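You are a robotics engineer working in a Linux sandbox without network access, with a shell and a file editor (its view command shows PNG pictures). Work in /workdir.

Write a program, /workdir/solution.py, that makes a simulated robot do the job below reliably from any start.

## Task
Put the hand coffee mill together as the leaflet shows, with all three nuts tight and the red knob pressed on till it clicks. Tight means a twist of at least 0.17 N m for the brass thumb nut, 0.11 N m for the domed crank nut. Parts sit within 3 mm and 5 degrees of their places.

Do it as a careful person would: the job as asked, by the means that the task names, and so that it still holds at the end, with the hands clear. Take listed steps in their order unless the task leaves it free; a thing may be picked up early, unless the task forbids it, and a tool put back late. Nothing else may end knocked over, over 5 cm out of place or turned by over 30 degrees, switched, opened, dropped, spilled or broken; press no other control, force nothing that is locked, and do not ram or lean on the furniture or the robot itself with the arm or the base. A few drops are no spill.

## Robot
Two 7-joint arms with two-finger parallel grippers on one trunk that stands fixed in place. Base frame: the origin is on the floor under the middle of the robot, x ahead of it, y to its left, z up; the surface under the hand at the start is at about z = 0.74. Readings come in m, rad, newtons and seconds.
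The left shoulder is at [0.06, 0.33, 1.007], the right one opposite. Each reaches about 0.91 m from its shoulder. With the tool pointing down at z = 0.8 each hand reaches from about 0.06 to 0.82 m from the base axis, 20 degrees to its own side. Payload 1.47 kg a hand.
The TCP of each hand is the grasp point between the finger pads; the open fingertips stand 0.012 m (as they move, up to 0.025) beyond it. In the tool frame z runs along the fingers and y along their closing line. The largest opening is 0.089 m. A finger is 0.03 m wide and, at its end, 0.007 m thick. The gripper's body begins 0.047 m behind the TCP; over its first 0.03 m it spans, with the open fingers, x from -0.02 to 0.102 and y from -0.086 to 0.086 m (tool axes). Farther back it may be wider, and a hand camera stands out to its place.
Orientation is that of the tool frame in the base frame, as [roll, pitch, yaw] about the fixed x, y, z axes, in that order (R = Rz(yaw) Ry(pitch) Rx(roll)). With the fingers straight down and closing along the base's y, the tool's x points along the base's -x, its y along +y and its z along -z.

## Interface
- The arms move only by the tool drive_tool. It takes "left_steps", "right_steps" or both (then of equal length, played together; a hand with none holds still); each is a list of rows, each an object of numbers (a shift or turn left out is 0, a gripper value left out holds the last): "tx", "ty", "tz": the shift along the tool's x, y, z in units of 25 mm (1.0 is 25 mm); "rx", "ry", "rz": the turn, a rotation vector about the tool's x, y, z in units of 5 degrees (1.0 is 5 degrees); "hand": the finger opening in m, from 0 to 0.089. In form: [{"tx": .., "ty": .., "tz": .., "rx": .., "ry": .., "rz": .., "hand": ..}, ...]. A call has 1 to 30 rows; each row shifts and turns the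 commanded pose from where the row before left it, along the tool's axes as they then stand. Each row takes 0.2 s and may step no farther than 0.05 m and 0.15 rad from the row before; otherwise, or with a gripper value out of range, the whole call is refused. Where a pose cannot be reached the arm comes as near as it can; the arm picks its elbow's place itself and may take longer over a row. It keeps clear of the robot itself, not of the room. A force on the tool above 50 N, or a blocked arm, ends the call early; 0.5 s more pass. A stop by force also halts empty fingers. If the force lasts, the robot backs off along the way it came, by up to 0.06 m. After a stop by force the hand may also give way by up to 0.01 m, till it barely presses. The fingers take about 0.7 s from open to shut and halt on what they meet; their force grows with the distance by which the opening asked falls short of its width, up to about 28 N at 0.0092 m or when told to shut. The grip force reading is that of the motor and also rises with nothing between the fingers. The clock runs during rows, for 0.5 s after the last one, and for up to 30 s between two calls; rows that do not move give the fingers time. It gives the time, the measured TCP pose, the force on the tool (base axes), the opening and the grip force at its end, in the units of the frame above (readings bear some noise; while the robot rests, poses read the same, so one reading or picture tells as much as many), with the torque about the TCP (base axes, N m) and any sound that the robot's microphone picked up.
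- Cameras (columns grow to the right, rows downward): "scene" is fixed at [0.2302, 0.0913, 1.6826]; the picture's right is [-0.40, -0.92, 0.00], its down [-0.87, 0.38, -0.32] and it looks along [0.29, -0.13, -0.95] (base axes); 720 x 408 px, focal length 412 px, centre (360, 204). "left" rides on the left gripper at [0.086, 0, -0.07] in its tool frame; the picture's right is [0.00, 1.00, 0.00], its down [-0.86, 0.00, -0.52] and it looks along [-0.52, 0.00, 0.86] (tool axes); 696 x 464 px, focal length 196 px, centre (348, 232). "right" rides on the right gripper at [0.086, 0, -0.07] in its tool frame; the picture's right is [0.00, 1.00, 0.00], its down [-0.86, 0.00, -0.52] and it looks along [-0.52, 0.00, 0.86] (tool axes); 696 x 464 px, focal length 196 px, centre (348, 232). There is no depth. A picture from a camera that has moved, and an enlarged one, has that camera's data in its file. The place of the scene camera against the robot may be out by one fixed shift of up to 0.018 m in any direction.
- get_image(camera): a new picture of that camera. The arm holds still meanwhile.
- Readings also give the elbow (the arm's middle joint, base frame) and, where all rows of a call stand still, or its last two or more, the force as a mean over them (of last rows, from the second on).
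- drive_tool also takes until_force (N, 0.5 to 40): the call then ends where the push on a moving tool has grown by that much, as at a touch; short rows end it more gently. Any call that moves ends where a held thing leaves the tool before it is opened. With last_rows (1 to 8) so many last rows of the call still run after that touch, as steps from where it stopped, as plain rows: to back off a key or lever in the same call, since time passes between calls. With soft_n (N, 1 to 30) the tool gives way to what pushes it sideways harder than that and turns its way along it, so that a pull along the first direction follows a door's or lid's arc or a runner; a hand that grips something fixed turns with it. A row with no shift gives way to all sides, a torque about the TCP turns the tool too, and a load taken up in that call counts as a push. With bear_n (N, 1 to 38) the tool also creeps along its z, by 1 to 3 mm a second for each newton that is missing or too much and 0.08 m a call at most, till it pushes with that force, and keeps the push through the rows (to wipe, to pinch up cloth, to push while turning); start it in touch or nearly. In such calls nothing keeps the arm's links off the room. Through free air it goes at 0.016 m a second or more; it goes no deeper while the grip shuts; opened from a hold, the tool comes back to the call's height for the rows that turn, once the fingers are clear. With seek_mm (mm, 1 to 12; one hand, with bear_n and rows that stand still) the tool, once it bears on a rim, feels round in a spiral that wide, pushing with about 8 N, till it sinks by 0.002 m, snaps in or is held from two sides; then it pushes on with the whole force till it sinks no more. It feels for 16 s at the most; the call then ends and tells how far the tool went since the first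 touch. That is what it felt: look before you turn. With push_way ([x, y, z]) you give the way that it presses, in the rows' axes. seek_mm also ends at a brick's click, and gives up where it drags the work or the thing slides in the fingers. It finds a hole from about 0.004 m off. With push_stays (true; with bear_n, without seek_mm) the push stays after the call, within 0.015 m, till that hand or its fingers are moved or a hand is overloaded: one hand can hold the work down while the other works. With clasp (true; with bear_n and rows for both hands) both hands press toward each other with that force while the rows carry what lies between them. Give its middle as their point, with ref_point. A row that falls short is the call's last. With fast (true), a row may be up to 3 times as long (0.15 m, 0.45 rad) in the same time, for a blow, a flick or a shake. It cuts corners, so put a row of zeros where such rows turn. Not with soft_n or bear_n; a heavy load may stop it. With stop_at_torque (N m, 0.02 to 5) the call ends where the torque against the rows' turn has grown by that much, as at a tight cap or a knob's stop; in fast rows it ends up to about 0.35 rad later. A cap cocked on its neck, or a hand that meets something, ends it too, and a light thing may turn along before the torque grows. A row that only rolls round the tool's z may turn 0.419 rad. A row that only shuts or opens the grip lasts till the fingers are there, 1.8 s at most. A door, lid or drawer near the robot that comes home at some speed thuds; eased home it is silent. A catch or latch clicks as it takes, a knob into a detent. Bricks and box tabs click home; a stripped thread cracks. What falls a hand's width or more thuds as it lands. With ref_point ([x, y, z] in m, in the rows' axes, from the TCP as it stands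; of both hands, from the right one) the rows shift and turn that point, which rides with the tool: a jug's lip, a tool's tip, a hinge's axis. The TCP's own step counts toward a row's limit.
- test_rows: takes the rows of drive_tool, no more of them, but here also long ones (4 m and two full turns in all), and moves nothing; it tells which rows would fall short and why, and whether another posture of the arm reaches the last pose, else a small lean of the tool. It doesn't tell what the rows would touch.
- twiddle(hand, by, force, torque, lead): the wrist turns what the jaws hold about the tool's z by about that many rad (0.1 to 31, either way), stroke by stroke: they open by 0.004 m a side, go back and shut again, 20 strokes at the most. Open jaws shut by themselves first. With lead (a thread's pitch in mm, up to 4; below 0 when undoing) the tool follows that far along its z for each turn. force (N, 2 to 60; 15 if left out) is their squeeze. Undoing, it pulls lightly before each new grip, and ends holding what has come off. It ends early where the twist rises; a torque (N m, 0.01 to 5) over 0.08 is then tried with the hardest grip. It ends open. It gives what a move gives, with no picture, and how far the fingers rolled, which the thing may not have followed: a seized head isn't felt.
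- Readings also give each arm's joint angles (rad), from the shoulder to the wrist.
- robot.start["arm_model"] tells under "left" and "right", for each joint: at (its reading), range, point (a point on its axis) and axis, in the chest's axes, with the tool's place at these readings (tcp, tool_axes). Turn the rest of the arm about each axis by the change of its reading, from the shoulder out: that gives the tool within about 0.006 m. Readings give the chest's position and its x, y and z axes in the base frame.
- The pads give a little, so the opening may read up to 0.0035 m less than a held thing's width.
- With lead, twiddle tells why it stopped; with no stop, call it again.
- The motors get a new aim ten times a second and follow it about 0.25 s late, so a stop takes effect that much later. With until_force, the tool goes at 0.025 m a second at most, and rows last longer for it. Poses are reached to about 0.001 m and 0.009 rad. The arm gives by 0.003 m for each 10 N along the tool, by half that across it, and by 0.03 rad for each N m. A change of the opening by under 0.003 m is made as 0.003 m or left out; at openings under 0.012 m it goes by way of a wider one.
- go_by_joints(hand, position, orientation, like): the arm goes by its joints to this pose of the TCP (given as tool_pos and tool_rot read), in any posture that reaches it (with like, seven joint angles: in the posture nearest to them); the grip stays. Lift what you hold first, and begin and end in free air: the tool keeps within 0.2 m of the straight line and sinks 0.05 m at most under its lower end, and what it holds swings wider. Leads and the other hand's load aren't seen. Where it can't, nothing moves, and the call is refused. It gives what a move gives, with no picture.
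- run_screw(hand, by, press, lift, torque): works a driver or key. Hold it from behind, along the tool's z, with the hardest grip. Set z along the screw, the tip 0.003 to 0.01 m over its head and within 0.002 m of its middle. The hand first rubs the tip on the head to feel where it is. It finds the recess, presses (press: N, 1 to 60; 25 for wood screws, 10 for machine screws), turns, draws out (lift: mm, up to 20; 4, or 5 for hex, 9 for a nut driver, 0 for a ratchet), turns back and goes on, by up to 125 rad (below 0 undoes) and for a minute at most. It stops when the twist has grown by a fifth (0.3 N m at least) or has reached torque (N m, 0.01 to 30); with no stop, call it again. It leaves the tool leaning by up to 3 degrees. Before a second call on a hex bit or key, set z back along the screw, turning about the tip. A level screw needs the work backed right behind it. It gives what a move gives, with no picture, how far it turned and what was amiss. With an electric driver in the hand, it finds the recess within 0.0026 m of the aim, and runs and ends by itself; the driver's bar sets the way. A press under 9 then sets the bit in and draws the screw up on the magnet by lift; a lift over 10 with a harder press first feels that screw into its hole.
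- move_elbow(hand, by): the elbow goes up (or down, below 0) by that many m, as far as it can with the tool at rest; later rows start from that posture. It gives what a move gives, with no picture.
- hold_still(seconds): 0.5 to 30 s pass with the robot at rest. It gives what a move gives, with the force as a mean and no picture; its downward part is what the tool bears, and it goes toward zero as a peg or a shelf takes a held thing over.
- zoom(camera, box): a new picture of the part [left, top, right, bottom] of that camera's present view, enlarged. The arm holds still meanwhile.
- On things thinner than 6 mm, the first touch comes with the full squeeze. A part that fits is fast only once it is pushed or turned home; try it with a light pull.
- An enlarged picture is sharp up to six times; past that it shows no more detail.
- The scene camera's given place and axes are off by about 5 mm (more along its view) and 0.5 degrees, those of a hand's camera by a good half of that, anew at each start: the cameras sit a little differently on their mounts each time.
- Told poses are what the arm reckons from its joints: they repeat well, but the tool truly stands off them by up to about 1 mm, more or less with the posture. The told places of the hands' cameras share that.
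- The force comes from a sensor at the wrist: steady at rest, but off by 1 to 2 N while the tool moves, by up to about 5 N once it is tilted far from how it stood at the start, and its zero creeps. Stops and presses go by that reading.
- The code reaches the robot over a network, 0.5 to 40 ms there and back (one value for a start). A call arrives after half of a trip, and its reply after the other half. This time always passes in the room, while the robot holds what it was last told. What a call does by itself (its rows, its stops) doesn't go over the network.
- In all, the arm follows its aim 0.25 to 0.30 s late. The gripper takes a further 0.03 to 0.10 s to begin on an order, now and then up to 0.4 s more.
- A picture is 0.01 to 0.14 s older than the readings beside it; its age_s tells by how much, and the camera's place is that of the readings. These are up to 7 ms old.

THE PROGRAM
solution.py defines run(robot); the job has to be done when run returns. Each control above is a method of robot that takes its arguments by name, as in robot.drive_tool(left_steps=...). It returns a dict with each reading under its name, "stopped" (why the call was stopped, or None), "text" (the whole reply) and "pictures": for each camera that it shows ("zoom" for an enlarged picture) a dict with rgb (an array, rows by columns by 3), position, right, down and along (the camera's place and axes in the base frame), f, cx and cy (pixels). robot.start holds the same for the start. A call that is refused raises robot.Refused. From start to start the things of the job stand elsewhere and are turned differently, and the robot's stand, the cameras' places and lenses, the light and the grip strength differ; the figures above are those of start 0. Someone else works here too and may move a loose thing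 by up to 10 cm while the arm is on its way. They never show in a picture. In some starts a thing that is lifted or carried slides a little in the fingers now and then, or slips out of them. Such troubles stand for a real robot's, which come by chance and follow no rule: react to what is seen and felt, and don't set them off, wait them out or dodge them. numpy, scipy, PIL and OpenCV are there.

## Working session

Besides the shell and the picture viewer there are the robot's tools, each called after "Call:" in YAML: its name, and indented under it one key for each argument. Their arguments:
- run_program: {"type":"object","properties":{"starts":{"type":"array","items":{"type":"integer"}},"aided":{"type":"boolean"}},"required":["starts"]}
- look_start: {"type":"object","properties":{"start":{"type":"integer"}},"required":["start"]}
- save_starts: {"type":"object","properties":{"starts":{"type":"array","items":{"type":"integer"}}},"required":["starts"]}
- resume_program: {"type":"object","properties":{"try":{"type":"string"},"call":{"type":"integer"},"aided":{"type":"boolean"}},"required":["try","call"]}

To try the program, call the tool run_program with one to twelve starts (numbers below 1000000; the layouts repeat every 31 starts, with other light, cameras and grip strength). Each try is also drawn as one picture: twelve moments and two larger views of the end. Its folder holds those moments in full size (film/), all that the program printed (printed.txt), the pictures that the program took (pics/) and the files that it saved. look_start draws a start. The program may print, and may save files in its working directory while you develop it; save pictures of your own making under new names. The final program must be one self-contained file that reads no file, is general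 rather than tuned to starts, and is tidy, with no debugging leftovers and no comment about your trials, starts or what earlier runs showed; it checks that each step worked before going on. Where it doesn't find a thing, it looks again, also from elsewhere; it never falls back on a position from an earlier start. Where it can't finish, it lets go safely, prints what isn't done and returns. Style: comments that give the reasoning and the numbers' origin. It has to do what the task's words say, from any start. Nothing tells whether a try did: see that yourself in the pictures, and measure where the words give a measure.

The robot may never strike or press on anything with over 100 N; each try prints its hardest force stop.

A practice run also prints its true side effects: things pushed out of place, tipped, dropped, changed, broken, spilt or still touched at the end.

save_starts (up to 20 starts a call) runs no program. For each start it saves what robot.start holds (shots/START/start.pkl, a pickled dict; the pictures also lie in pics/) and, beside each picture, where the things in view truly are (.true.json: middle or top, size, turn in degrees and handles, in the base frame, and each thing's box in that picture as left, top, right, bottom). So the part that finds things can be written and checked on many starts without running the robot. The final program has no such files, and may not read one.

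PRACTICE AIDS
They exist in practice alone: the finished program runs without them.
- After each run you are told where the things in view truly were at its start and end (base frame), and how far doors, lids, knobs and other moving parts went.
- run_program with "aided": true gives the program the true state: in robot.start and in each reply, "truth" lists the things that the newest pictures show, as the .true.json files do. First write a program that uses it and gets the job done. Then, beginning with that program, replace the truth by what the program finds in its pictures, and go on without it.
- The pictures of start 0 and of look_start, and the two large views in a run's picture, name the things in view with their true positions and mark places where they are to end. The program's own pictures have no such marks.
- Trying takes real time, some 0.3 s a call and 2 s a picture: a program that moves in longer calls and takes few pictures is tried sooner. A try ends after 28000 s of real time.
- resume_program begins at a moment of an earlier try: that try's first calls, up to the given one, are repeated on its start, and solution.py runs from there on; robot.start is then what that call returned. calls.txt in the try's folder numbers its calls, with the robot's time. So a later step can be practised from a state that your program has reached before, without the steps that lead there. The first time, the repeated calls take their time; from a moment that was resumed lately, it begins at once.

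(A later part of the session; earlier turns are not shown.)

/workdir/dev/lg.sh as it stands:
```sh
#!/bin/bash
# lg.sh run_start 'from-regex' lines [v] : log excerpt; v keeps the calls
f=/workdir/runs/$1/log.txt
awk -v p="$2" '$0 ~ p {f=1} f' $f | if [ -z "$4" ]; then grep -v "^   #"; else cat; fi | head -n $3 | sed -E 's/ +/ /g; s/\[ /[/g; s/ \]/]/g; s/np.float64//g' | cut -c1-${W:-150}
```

```bash
cd /workdir; W=170 dev/lg.sh 052_start198 '^TROUBLE' 70
```

```text
TROUBLE lead the drawer into its slot the drawer is not where it was 
mill? [720.69 -35.78 740.] 0.1 match 0.64 sup 0.87
search drawer 0.53 [681. -123. 796.] 0.52 [685. 172. 759.] 0.52 [669. 172. 759.] 0.49 [671. 170. 759.]
identify 90:27/0.37 90:18/0.34 3:14/0.32 90:12/0.33
inspect drawer [674.53 -129.24 796.68] tilt 90 sup 0.37 colour 0.03
identify 0:377/0.67 0:376/0.67 1:245/0.57 2:245/0.56
inspect drawer [687.25 176.42 759.] tilt 0 sup 0.67 colour 0.84
== lead the drawer into its slot call 67 clock 166.9 real 838 cpu 206
plan drawer inf None
plan drawer 3.9 ('left', 56, 30, 11)
look drawer [718.42 183.48 740.] [-0.28 1.17 -0.] -0.1 sup 0.73 colour 0.78 [0.73 0.65 0.65 0.46 0.59 0.79]
look drawer [717.33 183.59 740.] [-1.09 0.11 -0.] 0.1 sup 0.73 colour 0.66 [0.73 0.73]
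 T grounds drawer [663. 173. 819.] -80.0 [65. 111. 39.]
gauge drawer [0.56 -0.14 -0.81] [-0.01 6.47 3.32] sup [0.65 0.65 0.46 0.56] 
 T grounds drawer [358. -101. 870.] 90.0 [65. 111. 39.]
 T grounds drawer [366. -113. 820.] 90.0 [65. 111. 39.]
 T grounds drawer [367. -113. 770.] 90.0 [65. 111. 39.]
 T grounds drawer [367. -113. 760.] 90.0 [65. 111. 39.]
plan drawer 4.8 ('left', 65, 30, 0)
look drawer [313.08 -112.55 740.] [4.3 0.03 -0.] 0.2 sup 0.64 colour 0.77 [0.64 0.64 0.64 0.43 0.44 0.64]
look drawer [313.21 -112.36 740.] [0.13 0.19 -0.] -0.1 sup 0.65 colour 0.70 [0.65 0.67]
TROUBLE lead the drawer into its slot the fingers did not close on the drawer 
mill? [717.97 -35.19 740.] 0.1 match 0.67 sup 0.69
search drawer 0.70 [368. -112. 759.] 0.65 [368. -112. 759.] 0.54 [345. -112. 759.] 0.54 [356. -114. 796.]
identify 1:310/0.64 1:294/0.63 0:271/0.56 0:163/0.43
inspect drawer [368.72 -112.68 763.32] tilt 0 sup 0.64 colour 0.93
== lead the drawer into its slot call 108 clock 275.7 real 1073 cpu 300
plan drawer 4.7 ('right', 65, 30, -180)
look drawer [398.99 -113.17 744.32] [-1.73 -0.52 -0.] -0.0 sup 0.58 colour 0.83 [0.58 0.53 0.45 0.23 0.28 0.33]
look drawer [396.4 -113.86 744.32] [-2.58 -0.69 -0.] 0.1 sup 0.46 colour 0.87 [0.46 0.46]
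 T grounds drawer [376. -113. 759.] 90.0 [65. 111. 39.]
TROUBLE lead the drawer into its slot the drawer slipped out of the fingers 
mill? [720.56 -36.11 740.] -0.1 match 0.65 sup 0.86
search drawer 0.65 [383. -118. 759.] 0.62 [378. -113. 759.] 0.57 [367. -118. 759.] 0.53 [372. -115. 796.]
identify 1:240/0.57 11:158/0.48 0:116/0.38 5:95/0.40
inspect drawer [377.75 -114.77 759.] tilt 0 sup 0.57 colour 0.94
search thumb nut 0.70 [506. -68. 749.] 0.50 [524. -241. 750.] 0.49 [506. -68. 750.] 0.48 [525. -241. 750.]
identify 0:102/0.55 4:95/0.56 4:92/0.55 2:78/0.49
inspect thumb nut [506.06 -68.29 749.5] tilt 0 sup 0.55 colour 0.99
search bush 0.76 [456. -133. 751.] 0.69 [456. -133. 752.] 0.45 [456. -133. 751.] 0.28 [404. -281. 751.]
identify 0:121/0.58 0:118/0.57 0:109/0.59 0:107/0.58
inspect bush [455.77 -134.38 751.5] tilt 0 sup 0.58 colour 0.99
== lead the drawer into its slot call 149 clock 432.3 real 1407 cpu 480
plan drawer 4.9 ('right', 65, 30, 180)
look drawer [406.53 -113.11 740.] [-3.23 1.79 0.] 0.1 sup 0.84 colour 0.81 [0.84 0.84 0.84 0.42 0.36 0.4]
look drawer [406.87 -113.16 740.] [0.35 -0.04 0.] 0.1 sup 0.84 colour 0.90 [0.84 0.84]
 T grounds drawer [376. -113. 819.] 90.0 [65. 111. 39.]
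gauge drawer [-0.05 0.06 -0.11] [-0. 1.68 2.07] sup [0.92 0.92 0.9 0.7] 
 T grounds drawer [561. -52. 972.] -90.0 [65. 111. 39.]
 T grounds drawer [590. -35. 862.] -90.0 [65. 111. 39.]
gauge drawer [0.25 0. -0.36] [-0. 1.62 -0.24] sup [0.86 0.87 0.82 0.85] 
mill [719.36 -35.83 740.] [-1.19 0.28 -0.] -0.1 sup 0.89
 T grounds drawer [590. -35. 843.] -90.0 [65. 111. 39.]
 T grounds drawer [590. -34. 781.] -90.0 [65. 111. 39.]
 T grounds drawer [590. -34. 772.] -90.0 [65. 111. 39.]
plate -0.7945340231706268 [-0.4 -0.1 0.]
 T grounds drawer [592. -35. 772.] -90.0 [65. 111. 39.]
 T grounds drawer [650. -35. 772.] -90.0 [65. 111. 39.]
 T grounds drawer [667. -34. 772.] -90.0 [65. 111. 39.]
insert drawer 0 [0. 0. 0.] 0 short -4.2 [-0.3 0.4 0.8] lag [0. 0.34 0.38] off [0. 0.55 -0.98]
== push the drawer home call 171 clock 505.6 real 1507 cpu 488
 T grounds drawer [687. -34. 771.] -90.0 [65. 111. 39.]
mill [719.96 -35.98 740.] [0.6 -0.15 -0.] -0.1 sup 0.76
drawer [-71.53 0.8 32.93]
== put the ring burr in call 177 clock 516.7 real 1523 cpu 489
plan ring burr 7.6 ('right', 44, 30, -60)
look ring burr [712.58 -303.4 740.] [-1.64 -0.77 -0.] 0.0 sup 0.74 colour 0.89 [0.74 0.75 0.72]
look ring burr [712.33 -303.33 740.] [-0.26 0.08 -0.] -0.0 sup 0.69 colour 0.85 [0.69 0.65]
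 T ring burr [711. -302. 811.] -10.0 [44. 44. 24.]
gauge ring burr [0.34 0.09 -0.46] [0. -0. 0.] sup [0.73 0.66 0.72 0.74] 
```

```bash
cd /workdir; cat dev/p5_find.py; cat dev/p6_hands.py
```

```text
# ---------------------------------------------------------------- finding things on the bench

SURE = 0.3                         # share of a shape's edges that must show; bare bench gives half of that


class Chart:
    """A picture taken from above, laid flat at any height, in which shapes are sought by their edges."""

    def __init__(self, view, around=None):
        self.view, self.fields = view, {}
        h, w = view.rgb.shape[:2]
        rays = np.c_[(np.array([[0, 0], [w, 0], [0, h], [w, h]]) - view.centre) / view.f, np.ones(4)] @ view.eye.R.T
        corners = view.eye.p + rays * (BENCH - view.eye.p[2]) / np.minimum(rays[:, 2:], -0.5)
        if around is not None:
            corners = around + [[-150], [150]]
        self.low, self.high = corners.min(0)[:2], corners.max(0)[:2]

    def field(self, z, pitch):
        """The edge field of the level plane at height z: columns along x, rows along y."""
        if (z, pitch) not in self.fields:
            view = self.view
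            lens = np.array([[view.f, 0, view.centre[0]], [0, view.f, view.centre[1]], [0, 0, 1]])
            warp = lens @ view.eye.R.T @ np.array([[pitch, 0, 0], [0, pitch, 0], [*self.low, z] - view.eye.p]).T
            flat = cv2.warpPerspective(view.log, warp, ((self.high - self.low) / pitch).astype(int),
                                       flags=cv2.INTER_LINEAR | cv2.WARP_INVERSE_MAP, borderMode=cv2.BORDER_REPLICATE)
            self.fields[z, pitch] = edge_field(flat, 0.7, 0.05)
        return self.fields[z, pitch]

    def matches(self, kind, stance, turns):
        """Scores and poses, best first, where the kind's edges match; `stance` is turned by up to `turns`."""
        points, tangents = visible_edges(kind.shape, stance.inward(stance.outward(kind.middle) + 400 * UP))
        points, tangents = stance.outward(points), tangents @ stance.R.T
        keep = np.flatnonzero(np.abs(tangents[:, 2]) < 0.7)
        keep = keep[::len(keep) // 80 + 1]
        points, slopes = points[keep], np.arctan2(tangents[keep, 1], tangents[keep, 0])
        pitch = 2.0 if kind.radius > 45 else 1.1
        radius = np.hypot(*points[:, :2].T).max() / pitch
        rim = int(radius) + 2
        w, h = ((self.high - self.low) / pitch).astype(int) - 2 * rim
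        best, best_yaw = np.zeros((2, h, w), np.float32)
        for yaw in np.arange(-turns, turns + 1e-6, 1.6 / radius):       # the outermost edge moves by 1.6 cells a step
            cells = np.round((points @ yawed(yaw).T)[:, :2] / pitch).astype(int) + rim
            score = np.zeros_like(best)
            for (i, j), z, angle in zip(cells, points[:, 2], 2 * (slopes + yaw) + np.pi):
                for channel, weight in zip(self.field(3 * round(z / 3), pitch), (np.cos(angle), np.sin(angle))):
                    cv2.scaleAdd(channel[j:j + h, i:i + w], weight / len(points), score, score)
            best_yaw[score > best] = yaw
            best = np.maximum(best, score)
        peaks = np.argwhere((best == cv2.dilate(best, np.ones((7, 7)))) & (best > 0.2))
        for j, i in sorted(peaks, key=lambda peak: -best[tuple(peak)]):
            yield best[j, i], Pose([*(self.low + (np.array([i, j]) + rim) * pitch), 0], yawed(best_yaw[j, i])) @ stance

    def sightings(self, kind, stance, free):
        """Score (0 to 1), kind and pose for the likeliest places of a kind, among those that `free` allows.

        A place counts by its edge match, by its colour, and by how much of the shape fits there.
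        """
        turns = np.pi / kind.folds if kind.folds <= 2 else np.pi * (abs(stance.R[2, 2]) < 0.7)
        found = []
        for match, pose in self.matches(kind, stance, turns):
            middle = pose.outward(kind.middle)
            colour = likeness(self.view, kind, pose) if free(middle) else 0
            if colour > 0.3:
                tries = [pose, pose.turned(np.pi * UP, middle)] if turns > 3 else [pose]     # the ends may be swapped
                pose, support = max((fit([self.view], kind.shape, pose, [3, 3, 0, 0, 0, 0.1 * (turns > 0)], first=2.5,
                                         pivot=kind.middle) for pose in tries), key=lambda result: result[1])
                found.append((colour * np.sqrt(match * support), kind, pose))
            if len(found) == 5 or found and match < 0.7 * found[0][0]:
                break
        return found


def likeness(view, kind, pose):
    """How well the colour at this pose suits the kind, from 0 to 1. Shadows make brightness a weak sign."""
    points = pose.outward(kind.flesh)
    seen = view.shows(points)
    if seen.mean() < 0.6:
        return 0.0
    return np.exp(-np.square((view.tint(points[seen]) - view.wood - kind.tint) / [0.25, 0.3, 1.1]).sum())


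def assign(sightings, kinds):
    """The poses of the wanted kinds (None where one is not seen), such that no place is used twice."""
    places, table = [], []
    for score, kind, pose in sorted(sightings, key=lambda sighting: -sighting[0]):
        middle = pose.outward(kind.middle)[:2]
        k = next((k for k, place in enumerate(places) if np.linalg.norm(place - middle) < 15), len(places))
        if k == len(places):
            places.append(middle)
            table.append({})
        table[k][kind] = max(table[k].get(kind, (0, None)), (score, pose), key=lambda entry: entry[0])
    scores = np.array([[row.get(kind, (0,))[0] for row in table] for kind in kinds]).reshape(len(kinds), -1)
    poses = [None] * len(kinds)
    for i, k in zip(*linear_sum_assignment(-scores)):
        if scores[i, k] > 0.28:
            poses[i] = table[k][kinds[i]][1]
        log("found", kinds[i].name, table[k].get(kinds[i], (0, Pose([0, 0, 0])))[1].p, np.sort(scores[i])[::-1][:3], scores[i, k])  # DEV
    return poses


def identify(views, kind, point, guess):
    """The pose of a fallen part near `point`, from a picture from above and others from the sides, and its support.

    Each stance is laid on the first picture, slid along that line of sight to suit the others, and fitted
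    to all. The pose wins that has the most agreeing edges beyond those that agree by chance.
    """
    top, tries = views[0], []
    if np.linalg.norm(guess.outward(kind.middle) - point) < 12:
        tries.append((fit(views, kind.shape, guess, [1, 1, 3, 0.03, 0.03, 0.1], pivot=kind.middle, first=2.5)[0], 0.04))
    for stance in kind.stances:
        yaws = np.arange(0, 2 * np.pi / (kind.folds if abs(stance.R[2, 2]) > 0.999 else 1), max(3 / kind.radius, 0.06))
        height = stance.outward(kind.middle)[2]
        on_bench, starts = point[2] < height + 18, []
        poses = [Pose([*point[:2], height if on_bench else point[2]], yawed(yaw) @ stance.R) @ Pose(-kind.middle) for yaw in yaws]
        for _, pose in slide_search(top, kind.shape, poses, np.eye(3)[:2], 16)[:-1]:
            if len(starts) < 3 and all(np.trace(pose.R @ other.R.T) < 2.7 for other in starts):      # 30 degrees apart
                starts.append(pose)
        for pose in starts:
            if on_bench:           # lying flat on the bench is likelier than leaning on something
                tries.append((fit(views, kind.shape, pose, [3, 3, 0, 0, 0, 0.15], pivot=kind.middle, first=2.5)[0], 0.04))
            shifts = np.arange(-30, 30, 0.5)[:, None] * unit(top.eye.p - pose.outward(kind.middle))
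            sides = [(view, *edges_in(view, kind.shape, pose)) for view in views[1:]]
            pose += shifts[np.argmax(sum(len(p) * matcher(view, pose, 1.5)(p, t, shifts) for view, p, t in sides if len(p)))]
            for first in (0.9, 0.55):
                pose, _ = fit(views, kind.shape, pose, [3, 3, 3, 0.2, 0.2, 0.2], pivot=kind.middle, first=first * kind.radius ** 0.5)
            tries.append((pose, 0))
    results = []
    for pose, bonus in tries:      # the cameras disagree a little, so each picture gets its own small shift
        counts = np.array([len(edges_in(view, kind.shape, pose)[0]) for view in views])
        supports = np.array([fit([view], kind.shape, pose, [0.5, 0.5, 0.5, 0, 0, 0], first=0.8)[1] for view in views])
        results.append(((supports - SURE + bonus) @ counts, pose, supports @ counts / max(counts.sum(), 200)))
    log("identify", *["%.0f:%.0f/%.2f" % (np.degrees(p.tilt), w, s) for w, p, s in sorted(results, key=lambda r: -r[0])[:4]])  # DEV
    _, pose, support = max(results, key=lambda result: result[0], default=(0, guess, 0))
    if pose.tilt < 0.05:
        pose = Pose(pose.outward(kind.middle), yawed(pose.yaw)) @ Pose(-kind.middle)
    height = pose.outward(kind.skin)[:, 2].min() - BENCH
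    return pose - height * (height < 4) * UP, support


# ---------------------------------------------------------------- moving about and handling parts

HOVER = 60.0                       # the hand looks at a part from this far above its grip
LEANS = deg([30, 42, 18, 52, 6, 60, 36, 47])       # at 30 degrees the camera looks straight down
# Against a lying part's own axis. With the first ones the hand is about level once the part stands.
LEANS_LYING = deg([80, 90, 70, 100, 110, -60, 130, -90, 60, 45, -45, -30, 150, 165, 180, -150, -135, -120])


def grip_frame(tool, pose):
    """Axes of a held part: square to the closing line, along that, and along the part's own upright."""
    ahead = unit(np.cross(tool.R[:, 1], pose.R[:, 2]))
    return np.array([ahead, tool.R[:, 1], np.cross(ahead, tool.R[:, 1])]).T


class Hands:
    """Both arms and what is known of the bench. One arm works while the other is parked or helps."""

    def __init__(self, robot):
        self.robot = robot
        self.arms = [Arm(robot, side, robot.start) for side in ("left", "right")]
        self.mill = self.room = None       # the mill's frame now, and as it was first seen
        self.parts, self.busy, self.helper = [], None, None

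    def other(self, arm):
        return self.arms[arm is self.arms[0]]

    def solids(self, arm, *but):
        """All that is in this arm's way, the other arm included."""
        other = self.other(arm)
        if other is self.helper:
            solids = [solid.at(other.tool) for solid in hand_solids(other.width)]
            solids += [Solid(p - LINK, p + LINK, rounded=True) for p in link_points(other, other.q[None])[0, 10::2]]
        else:
            solids = [Solid((-100, -150, 980), (440, 150, 1680), frame=Pose([0, 410 * other.sign, 0]))]
        return solids + self.things(*but)

    def things(self, *but):
        """All that stands on the bench."""
        if self.mill is None:
            return []
        solids = [solid.at(self.room) for solid in FITTINGS] + [solid.at(self.mill) for solid in MILL_HULL]
        return solids + [solid for part in self.parts if part not in but for solid in part.solids()]

    def park(self, arm):
        self.busy = arm
        self.travel(arm, Pose([310, 400 * arm.sign, 1070], attitude(0, deg(15))))
        self.busy = None

    def travel(self, arm, goal, near=None):
        """Swings the arm to the goal, by way of higher poses where the direct way is not free."""
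        if self.busy not in (None, arm):
            self.park(self.busy)
        self.busy = arm
        q, merit = arm.solve([goal], [near]) if near is not None else (None, [0])
        if merit[0] == 0:
            q, merit = arm.postures([goal])
        if merit[0] == 0:
            raise Trouble(f"the {arm.side} arm cannot reach {goal.p.round()}")
        solids = self.solids(arm, arm.load) + [Solid((0, -900, 0), (1200, 900, BENCH))]
        load = arm.held.outward(arm.load.kind.skin) if arm.load else None

        def retreats(pose, q):
            back = UP + 0.3 * unit((arm.points[0] - pose.p) * [1, 1, 0])
            poses = [pose + rise * back for rise in (50, 110, 180, 260)]
            angles, merits = arm.solve(poses, [q] * len(poses))
            return [(pose, q)] + [(a, b) for a, b, merit in zip(poses, angles, merits) if merit > 0]

        def free(a, b, margin):
            room = clearance(arm, np.linspace(a, b, int(np.abs(a - b).max() / 0.04) + 2), arm.width, solids, load)
            return room.min() > min(margin, room[0] - 1, room[-1] - 1)

        out, home = retreats(arm.tool, arm.q), retreats(goal, q[0])
        middle = Pose([450, 150 * arm.sign, 1060], attitude(0, deg(30)))
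        pairs = sorted(np.ndindex(len(out), len(home)), key=sum)
        for margin, detour in product((15, 3), ([], [(middle, arm.postures([middle])[0][0])])):
            for i, j in pairs:
                way = [out[i]] * (i > 0) + detour + [home[j]] * (j > 0) + [home[0]]
                postures = [arm.q] + [angles for _, angles in way]
                if all(free(a, b, margin) for a, b in zip(postures, postures[1:])):
                    for pose, angles in way:
                        arm.swing(pose, angles)
                    return
        raise Trouble(f"the {arm.side} arm has no free way to {goal.p.round()}")

    def best(self, poses, width, way, *but, arms=None, extra=0, least=1.0):
        """The arm, pose and joint angles that suit best among the poses; the arm at work is preferred."""
        options = []
        for arm in arms or self.arms:
            cost, q = rate(arm, poses, width, self.solids(arm, *but), way, least)
            k = (cost + extra).argmin()
            options.append((cost[k] + 3 * (arm is not self.busy), arm, poses[k], q[k]))
        cost, *choice = min(options, key=lambda option: option[0])
        if np.isinf(cost):
            raise Trouble(f"no hand has room at {poses[0].p.round()}")
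        return choice

    def plan(self, part, goals, way, grasps, *but):
        """The best way to take the part to one of the goals: arm, grasp, hold, the part's pose, joint angles.

        None if no hold serves both for picking it up and for putting it there.
        """
        starts, best, least = part.kind.alike(part.pose), None, np.inf
        for rank, lean in enumerate(LEANS_LYING if part.lying else LEANS):
            for grasp, arm in product(grasps, self.arms):
                holds = [hold for hold in part.holds(grasp, lean)          # the camera has to stay above the fingertips
                         if min(((pose @ hold).R @ CAMERA.p)[2] for pose in (part.pose, goals[0])) > 15]
                if not holds:
                    continue
                solids = self.solids(arm, part, *but)
                up, q = rate(arm, [pose @ hold for hold in holds for pose in starts], grasp.opening, solids, HOVER * UP)
                up, q = up.reshape(len(holds), -1), q.reshape(len(holds), -1, 7)
                for i in np.flatnonzero(np.isfinite(up).any(1)):
                    down = rate(arm, [goal @ holds[i] for goal in goals], grasp.opening, solids, way)[0]
                    cost = up[i].min() + down.min() + 0.7 * rank
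                    if cost < least:
                        best, least = (arm, grasp, holds[i], starts[up[i].argmin()], q[i, up[i].argmin()]), cost
            if least < 7 + 3 * rank:
                break
        log("plan", part.kind.name, round(least, 1), best and (best[0].side, best[1].width, round(np.degrees(np.arccos(np.clip(-best[2].R[2, 2], -1, 1)))), round(np.degrees((best[3] @ best[2]).yaw))))  # DEV
        return best

    def examine(self, arm, part, pose, reaches, swap):
        """A close look at where the part should be: the picture, the pose that fits best, and its support."""
        kind, middle = part.kind, pose.outward(part.kind.middle)
        view, long = arm.look(middle, kind.radius + 15), kind.folds == 1 or abs(pose.R[2, 2]) < 0.98
        widths = [9, 9, 0, 0, 0, 0.2 * (long or kind.folds == 2)]
        fits = [fit([view], kind.shape, start, widths, search=reach, pivot=kind.middle)
                for start in [pose, pose.turned(np.pi * UP, middle)][:1 + (long and swap)] for reach in reaches]
        # A farther place, or swapped ends, are believed only if they explain the picture clearly better.
        found, support = max(fits, key=lambda result: result[1] + 0.07 * (result is fits[0]))
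        log("look", kind.name, found.p, found.p - pose.p, round(np.degrees(spin_of(found.R @ pose.R.T)[2]), 1), "sup %.2f colour %.2f" % (support, likeness(view, kind, found)), np.array([s for _, s in fits])); show("look", view, (kind.shape, found))  # DEV
        return view, found, support

    def pick(self, part, arm, grasp, hold, planned, q):
        """Looks at the part from close by, takes it and lifts it."""
        kind = part.kind
        self.travel(arm, planned @ hold + HOVER * UP, q)
        arm.grip(grasp.opening)
        view, pose, support = self.examine(arm, part, planned, (5, 11, 25), swap=True)
        part.lost = support < SURE + 0.05 or likeness(view, kind, pose) < 0.1
        if part.lost:
            raise Trouble(f"the {kind.name} is not where it was")
        if kind is thumb_nut and not part.lying and slide_search(view, BORE, [pose], np.eye(3)[:2], 1.5)[0][0] < 0.45:
            twin = next(other for other in self.parts if other.kind is domed_nut)
            part.pose, part.lost, twin.pose, twin.lost = twin.pose, twin.lost, pose, False      # from afar the two look alike
            raise Trouble("this is the domed nut, not a thumb nut")
        part.pose, part.lost = pose, True          # until the fingers have it
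        if np.abs(pose.outward(kind.skin) - planned.outward(kind.skin)).max() > 12:      # the picture may show only half of it
            raise Trouble(f"the {kind.name} has moved")
        arm.move(pose @ hold + (HOVER - 10) * UP)
        arm.move(pose @ hold, step=5, until_force=6)
        if arm.tool.p[2] > (pose @ hold).p[2] + 2:
            raise Trouble(f"the fingers met something above the {kind.name}")
        _, again, support = self.examine(arm, part, pose, (4, 10), swap=False)
        if support < 0.7 * SURE or np.linalg.norm(again.p - pose.p) > 5:      # the fingers hide some of it now
            raise Trouble(f"the {kind.name} is not between the fingers")
        self.close_on(part, arm, grasp)
        on_spindle = np.linalg.norm((pose.p - self.mill.p)[:2]) < 15
        arm.move(arm.aim + max(HOVER, on_spindle * (BENCH + SPINDLE_TIP + 10 - pose.p[2])) * UP, step=12)
        self.gauge(arm)
        return arm

    def close_on(self, part, arm, grasp):
        arm.grip(0)
        if not -4.5 < arm.width - grasp.width < 2.5:
            arm.grip(grasp.opening)
            raise Trouble(f"the fingers did not close on the {part.kind.name}")
        part.lost, arm.load, arm.grasp, arm.first_width = False, part, grasp, arm.width
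        arm.held = arm.tool.inverse() @ part.pose
        arm.held.p[1] -= arm.held.outward(grasp.pivot)[1]          # the fingers centre it

    def gauge(self, arm):
        """Measures how the load sits in the fingers; between the pads it may have slid, tipped or rolled."""
        kind, guess, pivot = arm.load.kind, arm.tool @ arm.held, arm.grasp.pivot
        view, frame = arm.look(guess.outward(kind.middle), kind.radius + 12), grip_frame(arm.tool, guess)
        rolls = (0, -0.04, 0.04, -0.08, 0.08)[:5 if kind.folds <= 2 else 1]
        tipped = [guess.turned(frame @ [0, tip, roll], guess.outward(pivot)) for tip in (0, -0.08, 0.08, -0.17, 0.17) for roll in rolls]
        slid = [pose for _, pose in slide_search(view, kind.shape, tipped, frame.T[[0, 2]], 8)[:3]]
        # Only a long part shows a slight tip; a short one that has not slid is taken to hang as it stood.
        tips = [0.035 if kind in (drawer, spindle) else 0] + [0.035] * len(slid)
        fits = [fit([view], kind.shape, pose, [2, 0.4, 1.2, 0, tip, 0.04 * (kind.folds <= 2)], frame=frame, pivot=pivot)
                for pose, tip in zip([guess] + slid, tips)]
        # A slide is believed only if it explains the picture clearly better.
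        pose, support = max(fits, key=lambda result: result[1] + 0.1 * (result is fits[0]))
        log("gauge", kind.name, (pose.p - guess.p) @ frame, spin_of(pose.R @ guess.R.T) @ frame * 1000, "sup", np.array([s for _, s in fits]), "SLID" * (pose is not fits[0][0])); show("held", view, (kind.shape, pose))  # DEV
        # How far the spindle's plain shaft has slid does not show. At worst it hangs by its tip, 45 mm lower.
        if arm.grasp is spindle.grasps[0] and (pose is not fits[0][0] or support < SURE or arm.width < arm.first_width - 0.6):
            arm.held = arm.held @ Pose(-45 * UP)
            raise Trouble("the spindle has slid in the fingers")
        if support < SURE:
            raise Trouble(f"the {kind.name} sits badly in the fingers")
        arm.held = arm.tool.inverse() @ pose

    def choose(self, arm, goals, way):
        """The goal that suits best for the load as it is held, and the joint angles before it.

        The hold was planned with room to spare; by now it may take up a little of the hand's margins.
        """
        tools = [goal @ arm.held.inverse() for goal in goals]
        _, tool, q = self.best(tools, arm.grasp.opening, way, arm.load, arms=[arm], least=-2)
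        return tool @ arm.held, q

    def insert(self, arm, goal, way, slack):
        """Feels the load along `way` backward into the goal, till it is within `slack` of it.

        Where it catches on a rim, it is lifted off and tried a little to each side; the hopper is also
        twisted, so that its ears find the studs. Pushes stay light, since the mill slides at about 5 N.
        """
        tool, out, across = goal @ arm.held.inverse(), unit(way), np.linalg.svd(way[None])[2][1:]
        tries = [(r * heading(a)[:2] @ across, 0) for r, n in ((0, 2), (0.9, 6), (1.9, 8)) for a in np.arange(n) * 2 * np.pi / n]
        tries[2:2] = [(0, twist) for twist in (0.02, -0.02, 0.04, -0.04) if arm.load.kind is hopper]
        least, k = np.inf, 0
        while k < len(tries):
            beside, height = tool.turned(tries[k][1] * out, goal.p) + tries[k][0], (arm.aim.p - tool.p) @ out
            if k:
                arm.drive([arm.aim + 5 * out, beside + (height + 5) * out, beside + (height + 2.5) * out])
                height += 2.5
            # The joints stop up to 1 mm short of their aim, and keep that lag while they go on the same way.
            lag = ((arm.aim @ arm.held).p - (arm.tool @ arm.held).p) @ across.T @ across
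            arm.follow([beside + lag + h * out for h in np.arange(height - 0.5, -6, -2)], until_force=5 if k else 3)
            short = (arm.tool.p - tool.p) @ out
            log("insert", arm.load.kind.name, k, *tries[k], "short %.1f" % short, arm.force - arm.idle_force, "lag", lag, "off", ((arm.tool @ arm.held).p - goal.p) @ across.T @ across)  # DEV
            if short < slack:
                return
            if short > np.linalg.norm(way):
                raise Trouble(f"the {arm.load.kind.name} meets something before its place")
            if short < least - 1.5:        # it has got further: feel on round this place
                tool, least, k = beside, short, 0
            k += 1
        arm.move(tool + way, step=4, until_force=8)
        raise Trouble(f"the {arm.load.kind.name} does not go in")

    def release(self, arm, away):
        part, arm.load = arm.load, None
        part.pose = arm.tool @ arm.held
        arm.grip(arm.grasp.opening)
        arm.move(arm.aim + away, step=15)

    def counter_holds(self, kind, grasp, hold):
        """Holds from above, the roomiest first, by which a second hand can take a part that has this hold on it."""
        first, giver = kind.grasps[0], [solid.at(hold) for solid in hand_solids(grasp.opening)]
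        bearings = first.bearings[:, None] + np.arange(0, 2 * np.pi, 2 * np.pi / min(kind.folds, 12))
        holds = [first.hold(bearing, lean) for lean in LEANS[:2] for bearing in bearings.ravel()]
        hand = hand_points(first.opening)[0]
        hand = np.vstack([hand, hand - 25 * UP])           # on its way in as well
        room = np.array([min(solid.distance(other.outward(hand)).min() for solid in giver) for other in holds])
        return [holds[k] for k in np.argsort(-room, kind="stable")[:8] if room[k] > 5]

    def hand_over(self, giver):
        """Passes the load to the other hand, which takes it from its upper side, and gives that arm."""
        part, taker, grasp = giver.load, self.other(giver), giver.load.kind.grasps[0]
        holds = self.counter_holds(part.kind, giver.grasp, giver.held.inverse())
        # They meet high above the bench, each coming from its own side.
        turns = [attitude(-giver.sign * bearing, lean) @ yawed(roll) for bearing, lean, roll in
                 product(deg([45, 75, 105]), deg([40, 60, 80]), deg([0, -45, 45, -90, 90, -135, 135, 180]))]
        tools = [Pose([440, 0, 1000] - R @ giver.held.outward(part.kind.middle), R) for R in turns]
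        cost, q = rate(giver, tools, giver.width, self.solids(giver, part), 0 * UP)
        for k in np.flatnonzero(np.isfinite(cost)):
            takes = [tools[k] @ giver.held @ hold for hold in holds]
            takes = [take for take in takes if take.R[1, 2] * giver.sign > 0.4 and take.R[2, 2] < 0.2]
            cost[k] += rate(taker, takes, grasp.opening, self.things(part), 0 * UP)[0].min() if takes else np.inf
        if np.isinf(cost.min()):
            raise Trouble(f"the hands cannot pass the {part.kind.name}")
        self.travel(giver, tools[cost.argmin()], q[cost.argmin()])
        self.gauge(giver)
        part.pose, self.helper, self.busy = giver.tool @ giver.held, giver, None
        takes = [part.pose @ hold for hold in self.counter_holds(part.kind, giver.grasp, giver.held.inverse()) or holds]
        _, start, q = self.best([take - HOVER * take.R[:, 2] for take in takes], grasp.opening, 0 * UP, part, arms=[taker])
        log("hand over", giver.side, cost.min(), giver.tool.R[:, 2], start.R[:, 2], giver.q, q)  # DEV
        self.travel(taker, start, q)
        try:
            taker.grip(grasp.opening)
            taker.move(start + HOVER * start.R[:, 2], step=4, until_force=4)
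            self.close_on(part, taker, grasp)
        finally:
            if not taker.load:
                taker.move(start, step=10)
        self.release(giver, -HOVER * giver.aim.R[:, 2])
        self.helper, self.busy = taker, None
        self.park(giver)
        self.helper, self.busy = None, taker
        self.gauge(taker)
        return taker

    def stroke(self, part, seat):
        """The arm, hold, tool bearings (in turning order) and first joint angles for turning a nut."""
        grasp, bearings, best, most = part.kind.grasps[0], deg(np.arange(160, -161, -8)), None, -np.inf
        for arm in [self.other(self.helper)] if self.helper else self.arms:
            for lean in deg([30, 20, 40, 50, 60]):
                hold = grasp.hold(0, lean)
                cost, q = rate(arm, [Pose(seat, yawed(b)) @ hold for b in bearings], grasp.opening,
                               self.solids(arm, part), 25 * UP)
                for first in range(len(bearings) - 3):
                    last = first
                    # A stroke ends where the posture would jump, and at 15 rows.
                    while last + 1 < len(bearings) and last < first + 15 and np.abs(q[last + 1] - q[last]).max() < 0.4:
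                        last += 1
                        worst = cost[first:last + 1].max()
                        worth = np.sqrt(last - first) * 3 - worst + (arm is self.busy) - abs(lean - deg(30)) * 3
                        if last - first >= 3 and worth > most:
                            best, most = (arm, hold, bearings[first:last + 1], q[first]), worth
        if best is None:
            raise Trouble(f"no arm has room to turn the {part.kind.name}")
        log("stroke", best[0].side, np.degrees(np.arccos(-best[1].R[2, 2])).round(), np.degrees(best[2][[0, -1]]), round(most, 1))  # DEV
        return best
```

```bash
cd /workdir; cat dev/p3_parts.py; cat dev/p4_room.py
```

```text
# ---------------------------------------------------------------- the mill and its parts
# Each shape has its origin at the middle of its underside, standing as it is fitted. The mill's
# frame is on the bench under the middle of its pocket, x away from the robot.

PLATE, LID, HALF_BOX = 11.5, 85.0, 63.0      # top of the iron plate, top and half width of the box
POCKET_DEPTH, SPINDLE_FOOT = 12.0, 56.0
CRANK_SEAT, HEXAGON_TOP, SPINDLE_TIP = 159.5, 170.0, 184.0
STUDS = np.array([[-49.1, 49.1, 0], [49.1, -49.1, 0]])
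STUD_TOP, EAR, EAR_SPAN = 103.0, 6.5, 69.45
CRANK_LENGTH = 80.0


def stud(at):
    return Turned([(0, LID), (3, LID), (2.8, STUD_TOP - 2), (2.05, STUD_TOP), (0, STUD_TOP)], [3], [1], at)


def square(half, z, cut=4):
    a = half - cut
    return [((s * half, -a, z), (s * half, a, z)) for s in (1, -1)] + [((-a, s * half, z), (a, s * half, z)) for s in (1, -1)]


BOX = [Lines(*square(HALF_BOX, LID - 0.5)), Block((-63, -63, 0), (63, 63, 54)),
       Turned([(22.55, LID - 0.5), (22.55, LID - 12), (17.5, LID - 12), (17.5, 54), (60, 54), (60, LID - 0.5)], [0]),
       *map(stud, STUDS)]
RING = [Turned([(15.55, 0), (21.95, 0), (21.95, 23.4), (21.4, 24), (17.9, 24)], [0, 2, 4])]
SPINDLE = [Turned([(0, 0), (14.2, 0), (14.2, 18), (7, 42), (6.05, 42), (6.05, 103), (5.4, 103), (5.4, 114), (3.8, 114),
                   (3.8, 125), (3, 128), (0, 128)], [2, 3, 5, 10], [2, 4, 8])]
REST = [Turned([(0, 0), (30, 0), (30, 12), (22, 12), (22, 26), (15, 26), (15, 12), (0, 12)], [2, 4, 5])]
HOPPER = [Turned([(23, 0), (29.85, 0), (29.85, 49.5), (26.35, 50)], [2, 3], [1]),
          Turned([(8.42, 40), (12.45, 40), (12.45, 49.7), (8.42, 49.7)], [2, 3]),
          Lines(*[((s * 32, t * 10.1, EAR), (s * 68, t * 10.1, EAR)) for s in (1, -1) for t in (1, -1)]),
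          *[Turned([(4, 0), (10.1, 0), (10.1, EAR), (4, EAR)], [3], at=(s * EAR_SPAN, 0, 0)) for s in (1, -1)]]
THUMB_NUT = [Turned([(3.3, 0), (7.8, 0), (7.8, 8.3), (12.2, 8.3), (12.1, 18.3), (11.5, 18.9), (3.3, 18.9)], [3, 4, 6], [3])]
BORE = [Turned([(0, 18), (3.3, 18), (3.3, 18.9), (0, 18.9)], [2])]       # the mouth of the thumb nut's thread
BUSH = [Turned([(6.35, 0), (8, 0), (8, 8.5), (12, 8.5), (12, 22), (11, 23), (6.35, 23)], [3, 4, 6], [3])]
COVER = [Turned([(12.6, 1.5), (13.5, 0), (29.85, 0), (29.85, 10), (29, 11), (13.5, 11), (12.6, 10)], [0, 3, 6], [2])]
COLLAR = [Turned([(6.25, 0), (15.55, 0), (15.55, 9.7), (7.3, 10), (6.25, 9.2)], [0, 1, 2, 3])]
DOMED_NUT = [Turned([(4.3, 0), (8.9, 0), (8.9, 4.9), (11.8, 4.9), (12.25, 17.5), (7.3, 22.7), (0, 22.7), (0, 14), (4.3, 14)],
                    [3, 4, 5], [3])]
KNOB = [Turned([(3, 0), (9, 0), (9, 17), (14, 22), (14, 33), (9, 38), (0, 38), (0, 16), (3, 16)],
               [1, 3, 4, 5], [1, 2, 3, 4])]
# The crank's origin is under its hexagonal hole; its x runs toward the knob's pin.
HEXAGON = [6.45 * heading(k * np.pi / 3) + 10 * UP for k in range(7)]
CRANK_HUB = [Turned([(5.6, 0), (12.45, 0), (12.45, 10), (5.6, 10)], [1, 2]), Lines(*zip(HEXAGON, HEXAGON[1:]))]
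CRANK_ARM = [Turned([(0, 0), (9.55, 0), (9.55, 10), (3, 10), (3, 26), (2, 27), (0, 27)], [1, 2, 5], [3], (CRANK_LENGTH, 0, 0)),
             Block((9, -6, 3), (CRANK_LENGTH, 6, 10.3)),
             Lines(*[((13, s * 6, 10), (CRANK_LENGTH - 9, s * 6, 10)) for s in (1, -1)])]
# The drawer's origin is where tray and front meet; its x runs the way that it slides in.
TRAY = 88.0
DRAWER = [Block((-8, -32.4, 0), (0, 32.4, 38)), Block((0, -28, 0), (TRAY, 28, 5)),
          *[Block((x, -28, 0), (x + 4, 28, 33)) for x in (0, TRAY - 4)],
          *[Block((0, y, 0), (TRAY, y + 4, 33)) for y in (-28, 24)],
          Lines(*[((4, s * y, z), (TRAY - 3, s * y, z)) for s in (1, -1) for y, z in ((28, 32.8), (24, 32.8), (24, 5), (28, 0))],
                *[((x, -24, z), (x, 24, z)) for x, z in ((TRAY, 32.8), (TRAY - 4, 32.8), (TRAY - 4, 5), (TRAY, 0))],
                *[((x, -31, z), (x, 31, z)) for x, z in ((0, 38), (-8, 38), (-8, 0))],
                *[((-8, s * 32.4, z), (0, s * 32.4, z)) for s in (1, -1) for z in (0, 38)])]


# ---------------------------------------------------------------- room for the hands

class Solid:
    """Room to keep out of: a box between two corners, or the upright cylinder that fills it."""

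    def __init__(self, low, high, rounded=False, frame=Pose([0, 0, 0])):
        self.half, self.pose = np.subtract(high, low) / 2, frame @ Pose(np.add(high, low) / 2)
        self.rounded = rounded

    def at(self, frame):
        return Solid(-self.half, self.half, self.rounded, frame @ self.pose)

    def distance(self, points):
        d = np.abs(self.pose.inward(points))
        if self.rounded:
            d = np.stack([np.hypot(d[..., 0], d[..., 1]), d[..., 2]], -1) - self.half[1:]
        else:
            d = d - self.half
        return np.linalg.norm(d.clip(0), axis=-1) + d.max(-1).clip(None, 0)

    def holds(self, points):
        return self.distance(points) < 1

    def skin(self, spacing=10):
        """Points all over the surface."""
        ticks = [np.linspace(-h, h, int(2 * h / spacing) + 2) for h in self.half]
        points = np.stack(np.meshgrid(*ticks), -1).reshape(-1, 3)
        points = points[(np.abs(points) > self.half - 1e-6).any(1)]
        if self.rounded:
            points[:, :2] = unit(points[:, :2]) * np.abs(points[:, :2]).max(1, keepdims=True)
        return self.pose.outward(points)


def post(radius, top, x=0.0, y=0.0, foot=0.0):
    return Solid((x - radius, y - radius, foot), (x + radius, y + radius, top), rounded=True)


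# The fittings of the workplace, in the mill's frame.
# The leaflets lean back from a line behind the mill. They are drawn 3 mm small, which the hand's margins
# make up for, since a part may stand in a gap between them that is hardly wider than the hand.
LEAFLETS = Pose([128, 0, 0], spin([0, deg(31), 0]))
FITTINGS = [*[Solid((0, a, 0), (170, b, 310), frame=LEAFLETS) for a, b in ((-800, -326), (-188, 223), (315, 760))],
            post(76, 24, -135, -360),                                                   # tower stand
            *[post(8, 235, x, y) for x, y in ((-77, -360), (-163, -311), (-163, -410))],    # and its rods
            post(36, 14, 17, -367), *[post(24, 14, x, y) for x, y in ((66, -367), (-7, -326), (-7, -408))],
            Solid((-400, -800, 0), (110, -450, 180)),                                   # its loose parts
            *[post(23, 13, x, 284) for x in (-171, -95, -19)], post(28, 10, 65, 279),   # valve handwheels, seal
            Solid((-230, 330, 0), (110, 760, 65))]                                      # valve manifold
MILL_HULL = [Solid((-94, -76, 0), (74, 76, PLATE)), Solid((-63, -63, 0), (63, 63, LID)),
             *[post(3, STUD_TOP, x, y) for x, y, _ in STUDS]]


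def hand_solids(width):
    """The hand with its camera, in the tool frame."""
    return [Solid(*block) for block in hand_blocks(width)] + [Solid((31, -25, -100), (103, 25, -47))]


def hand_points(width):
    """Points on the hand, and the margin that each needs: least at the tips, which are known best."""
    points = np.vstack([solid.skin() for solid in hand_solids(width)])
    return points, np.interp(points[:, 2], [-90, -47, 5], [8, 3, 0])


LINK = 52.0                        # radius of balls that enclose the arm's links


def link_points(arm, q):
    """Middles of such balls from the shoulder to the hand, for rows of joint angles.

    The forearm runs along the fifth joint's axis and widens to the wrist; the link after it is bent square.
    """
    p, R, joints, axes = arm.forward(q)
    wrist, back, across = joints[:, 5], arm.sign * axes[:, 4], 38 * axes[:, 5]
    root, fork, bend = wrist + 280 * back, wrist + 150 * back, p - 257 * R[:, :, 2]
    links = [(joints[:, 1], joints[:, 2]), (joints[:, 3], root), (root, fork), (fork, wrist + across),
             (fork, wrist - across), (wrist, bend), (bend, p - 175 * R[:, :, 2])]
    return np.concatenate([np.linspace(a, b, 5, axis=1) for a, b in links], 1)


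def clearance(arm, q, width, solids, load=None):
    """How far the arm, its hand and its load (points in the tool frame) stay from the solids.

    The bench counts only where it is touched, since the fingertips work just above it.
    """
    p, R, _, _ = arm.forward(q)
    points, margins = hand_points(width)
    if load is not None:
        points, margins = np.vstack([points, load]), np.r_[margins, np.zeros(len(load))]
    hand, links = points @ R.transpose(0, 2, 1) + p[:, None], link_points(arm, q)
    low = np.minimum((hand[..., 2] - margins).min(1), links[..., 2].min(1) - LINK) - BENCH
    room = np.where(low < -0.5, low, 40.0)
    for solid in solids:
        room = np.minimum(room, solid.distance(links).min(1) - LINK)
        near = solid.distance(p - 50 * R[:, :, 2]) < 170
        if near.any():
            room[near] = np.minimum(room[near], (solid.distance(hand[near]) - margins).min(1))
    return room


def rate(arm, poses, width, solids, way, least=1.0):
    """The cost (infinite where it cannot be done) and the joint angles of working at each tool pose.

    The tool comes from the pose moved by `way` (a shift, or a Pose for a turn), and needs `least` room all along.
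    """
    q, merit = arm.postures(poses)
    q_out, merit_out = arm.solve([way @ pose if isinstance(way, Pose) else pose + way for pose in poses], q, rounds=16)
    merit = np.minimum(merit, merit_out)
    room = np.where(merit > 0.03, 40.0, -np.inf)
    for share in (0, 0.15, 0.4, 1):
        left = room > least
        if left.any():
            room[left] = np.minimum(room[left], clearance(arm, (q + share * (q_out - q))[left], width, solids))
    # Little room and a posture near a singular one both count against a pose.
    cost = 12 / room.clip(1, 25) - 3 * room.clip(-9, 0) + 0.1 / merit.clip(0.03, 0.09) + 0.15 * np.abs(q[:, 4]) + 0.1 * np.abs(q[:, 6])
    return np.where(room > least, cost, np.inf), q_out


# ---------------------------------------------------------------- kinds of parts and how they are held

class Grasp:
    """A way to hold a part, in the part's frame.

    The fingers close to `width` on the upright line through `spot`, which runs `bite` = (across, back)
    from the pad's tip. The tips reach down to the height `floor`, or from below up to `roof`.
    `bearings` are the directions that the tool may have (degrees).
    """

    def __init__(self, width, floor, roof, spot=(0, 0), bite=(-5, 5), bearings=(0,)):
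        self.width, self.floor, self.roof, self.bite, self.bearings = width, floor, roof, bite, deg(bearings)
        self.opening, self.pivot = width + 10, np.array([*spot, floor + 6])

    def hold(self, bearing, lean, from_below=False):
        """The tool's pose in the part's frame."""
        R, tip = attitude(bearing, lean), tip_reach(self.width)
        corners = [(R @ [x, 0, tip + 1])[2] for x in (-15.5, 15.5)]
        across = np.copysign(self.bite[0], self.bite[0] * np.sin(2 * lean))
        p = self.pivot - R @ [across, 0, tip - self.bite[1]]
        p[2] = self.roof - max(corners) if from_below else self.floor - min(corners)
        return Pose(p, R)


class Kind:
    """A kind of part: its shape, its colour, the room that it takes, and its grasps, of which the first fits it.

    `folds` is the number of turned positions that look and serve alike. It may come to rest
    tipped about its y by one of `tilts`, or about its x by one of `rolls` (degrees).
    """

    def __init__(self, name, shape, tint, hull, *grasps, folds=48, tilts=(0, 25, 63, 90, 155, 179.9), rolls=()):
        self.name, self.shape, self.tint, self.hull, self.grasps, self.folds = name, shape, tint, hull, grasps, folds
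        self.skin = np.vstack([solid.skin() for solid in hull])
        low, high = self.skin.min(0), self.skin.max(0)
        self.middle, self.top = (low + high) / 2, high[2]
        self.radius = np.linalg.norm(self.skin - self.middle, axis=1).max()
        points = np.random.default_rng(0).uniform(low, high, (5000, 3))
        self.flesh = points[np.any([piece.holds(points) for piece in shape], 0)][:200]     # where its colour shows
        self.stances = [self.resting(spin(deg(turn))) for turn in [(0, -tilt, 0) for tilt in tilts] + [(roll, 0, 0) for roll in rolls]]

    def resting(self, R):
        """The pose with these axes that touches the bench, with the middle above the origin."""
        return Pose([*-(R @ self.middle)[:2], BENCH - (self.skin @ R[2]).min()], R)

    def alike(self, pose):
        """The poses that look the same. A lying part has only one that keeps the closing line level."""
        folds = self.folds if abs(pose.R[2, 2]) > 0.85 else 1
        return [pose @ Pose([0, 0, 0], yawed(2 * np.pi * k / folds)) for k in range(folds)]


# Tints are taken against the mill's wooden lid, which cancels the light's and the camera's cast.
WOOD, BRASS, RED, BLUE = (0, 0, 0), (-0.07, 0.6, 0), (0.72, -0.3, -0.1), (-0.7, -0.83, 0.1)
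WHITE, STEEL, IRON, PALE_WOOD = (-0.32, -0.32, 0.9), (-0.31, -0.25, 0.35), (-0.31, -0.35, -0.3), (-0.12, -0.05, 0.5)

# Floors: 1.5 clears the bench; ring and bush sink into their seats by 12 and 8.5; the spindle is
# held by its shaft, and the hopper above the studs that come up through its ears.
drawer = Kind("drawer", DRAWER, WOOD,
              [Solid((0, -28, 0), (TRAY, 28, 33)), Solid((-8, -33, 0), (0, 33, 38)), Solid((-24, -8, 11), (-8, 8, 28))],
              Grasp(65, 6, 28, (-4, 0), (0, 12), (0, 180)), Grasp(56, 10, 23, (52, 0), (0, 12), (0, 180)),
              folds=1, tilts=(0, 8, 90, 179.9), rolls=(90, -90))
ring = Kind("ring burr", RING, STEEL, [post(22, 24)], Grasp(44, 13.5, 18), tilts=(0, 25, 90, 155, 179.9))
spindle = Kind("spindle", SPINDLE, STEEL, [post(14, 42), post(6, 128)],
               Grasp(12, 58, 100, bite=(3, 8)), Grasp(28.4, 1.5, 20), tilts=(0, 95))
hopper = Kind("hopper", HOPPER, BLUE, [post(30, 50), Solid((-81, -10, 0), (81, 10, EAR))],
              Grasp(59.6, 27, 26, bite=(0, 6), bearings=range(0, 180, 15)), folds=2, tilts=(0, 179.9), rolls=(90,))
thumb_nut = Kind("thumb nut", THUMB_NUT, BRASS, [post(8, 9), post(12.1, 19, foot=8)], Grasp(24.2, 4, 17.5))
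bush = Kind("bush", BUSH, WHITE, [post(8, 9), post(12, 23, foot=8)], Grasp(24, 10, 21.5))
cover = Kind("cover", COVER, WOOD, [post(30, 11)], Grasp(60, 1.5, 9.5), tilts=(0, 25, 55, 90))
collar = Kind("collar", COLLAR, BRASS, [post(16, 10)], Grasp(31.6, 1.5, 8.5), tilts=(0, 25, 55, 90))
crank = Kind("crank", CRANK_HUB + CRANK_ARM, IRON,
             [post(12.4, 10), Solid((0, -6, 0), (CRANK_LENGTH, 6, 10)), post(9.6, 10, CRANK_LENGTH), post(3, 27, CRANK_LENGTH)],
             Grasp(24.8, 1.5, 9.5, bearings=(-30, -15, 0, 15, 30, 150, 165, 180, 195, 210)),
             Grasp(12, 1.5, 14, (42, 0), (0, 5), (0, 180)), Grasp(19.1, 1.5, 14, (CRANK_LENGTH, 0), bearings=(0, 180)),
             folds=1, tilts=(0, -168), rolls=(90, -90))
domed_nut = Kind("domed nut", DOMED_NUT, BRASS, [post(9, 5), post(12.1, 23, foot=5)], Grasp(24.2, 3, 21.5))
knob = Kind("knob", KNOB, RED, [post(14, 38)], Grasp(28, 12, 36.5, bite=(0, 8)), tilts=(90, 0, 179.9))     # it is laid out on its side
rest = Kind("spindle's rest", REST, PALE_WOOD, [post(30, 12), post(22, 26)])


class Part:
    """A thing on the bench. If it is `lost`, its pose only tells where to begin looking for it."""

    def __init__(self, kind, pose, lost=False):
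        self.kind, self.pose, self.lost = kind, pose, lost
        self.seat = None           # its pose in the mill's frame, once it is fitted

    @property
    def middle(self):
        return self.pose.outward(self.kind.middle)

    @property
    def lying(self):
        return self.pose.tilt > 0.55

    def holds(self, grasp, lean):
        """Tool poses in the part's frame for taking it as it stands or lies."""
        bearings, holds = grasp.bearings, []
        if not self.lying:
            return [grasp.hold(bearing, lean) for bearing in bearings]
        if self.pose.tilt < 2.6:           # on its side: the closing line must be level, and the fingers point down
            x, y, _ = -np.sign(lean) * self.pose.R[2]
            bearings = [np.arctan2(y, x)] if self.kind.folds > 1 else [b for b in bearings if heading(b) @ unit([x, y, 0]) > 0.96]
        ground = max(BENCH, self.pose.outward(self.kind.skin)[:, 2].min())
        for bearing in bearings:
            tool = self.pose @ grasp.hold(bearing, lean, from_below=self.pose.tilt > 2.6)
            low = tool.outward([[x, 0, tip_reach(grasp.width) + 1] for x in (-15.5, 15.5)])[:, 2].min()
            holds.append(self.pose.inverse() @ (tool + max(ground + 1.5 - low, 0) * UP))
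        hand = hand_points(grasp.opening)[0]
        return [hold for hold in holds if min(solid.distance(hold.outward(hand)).min() for solid in self.kind.hull) > 1]

    def solids(self):
        return [] if self.lost else [solid.at(self.pose) for solid in self.kind.hull]
```

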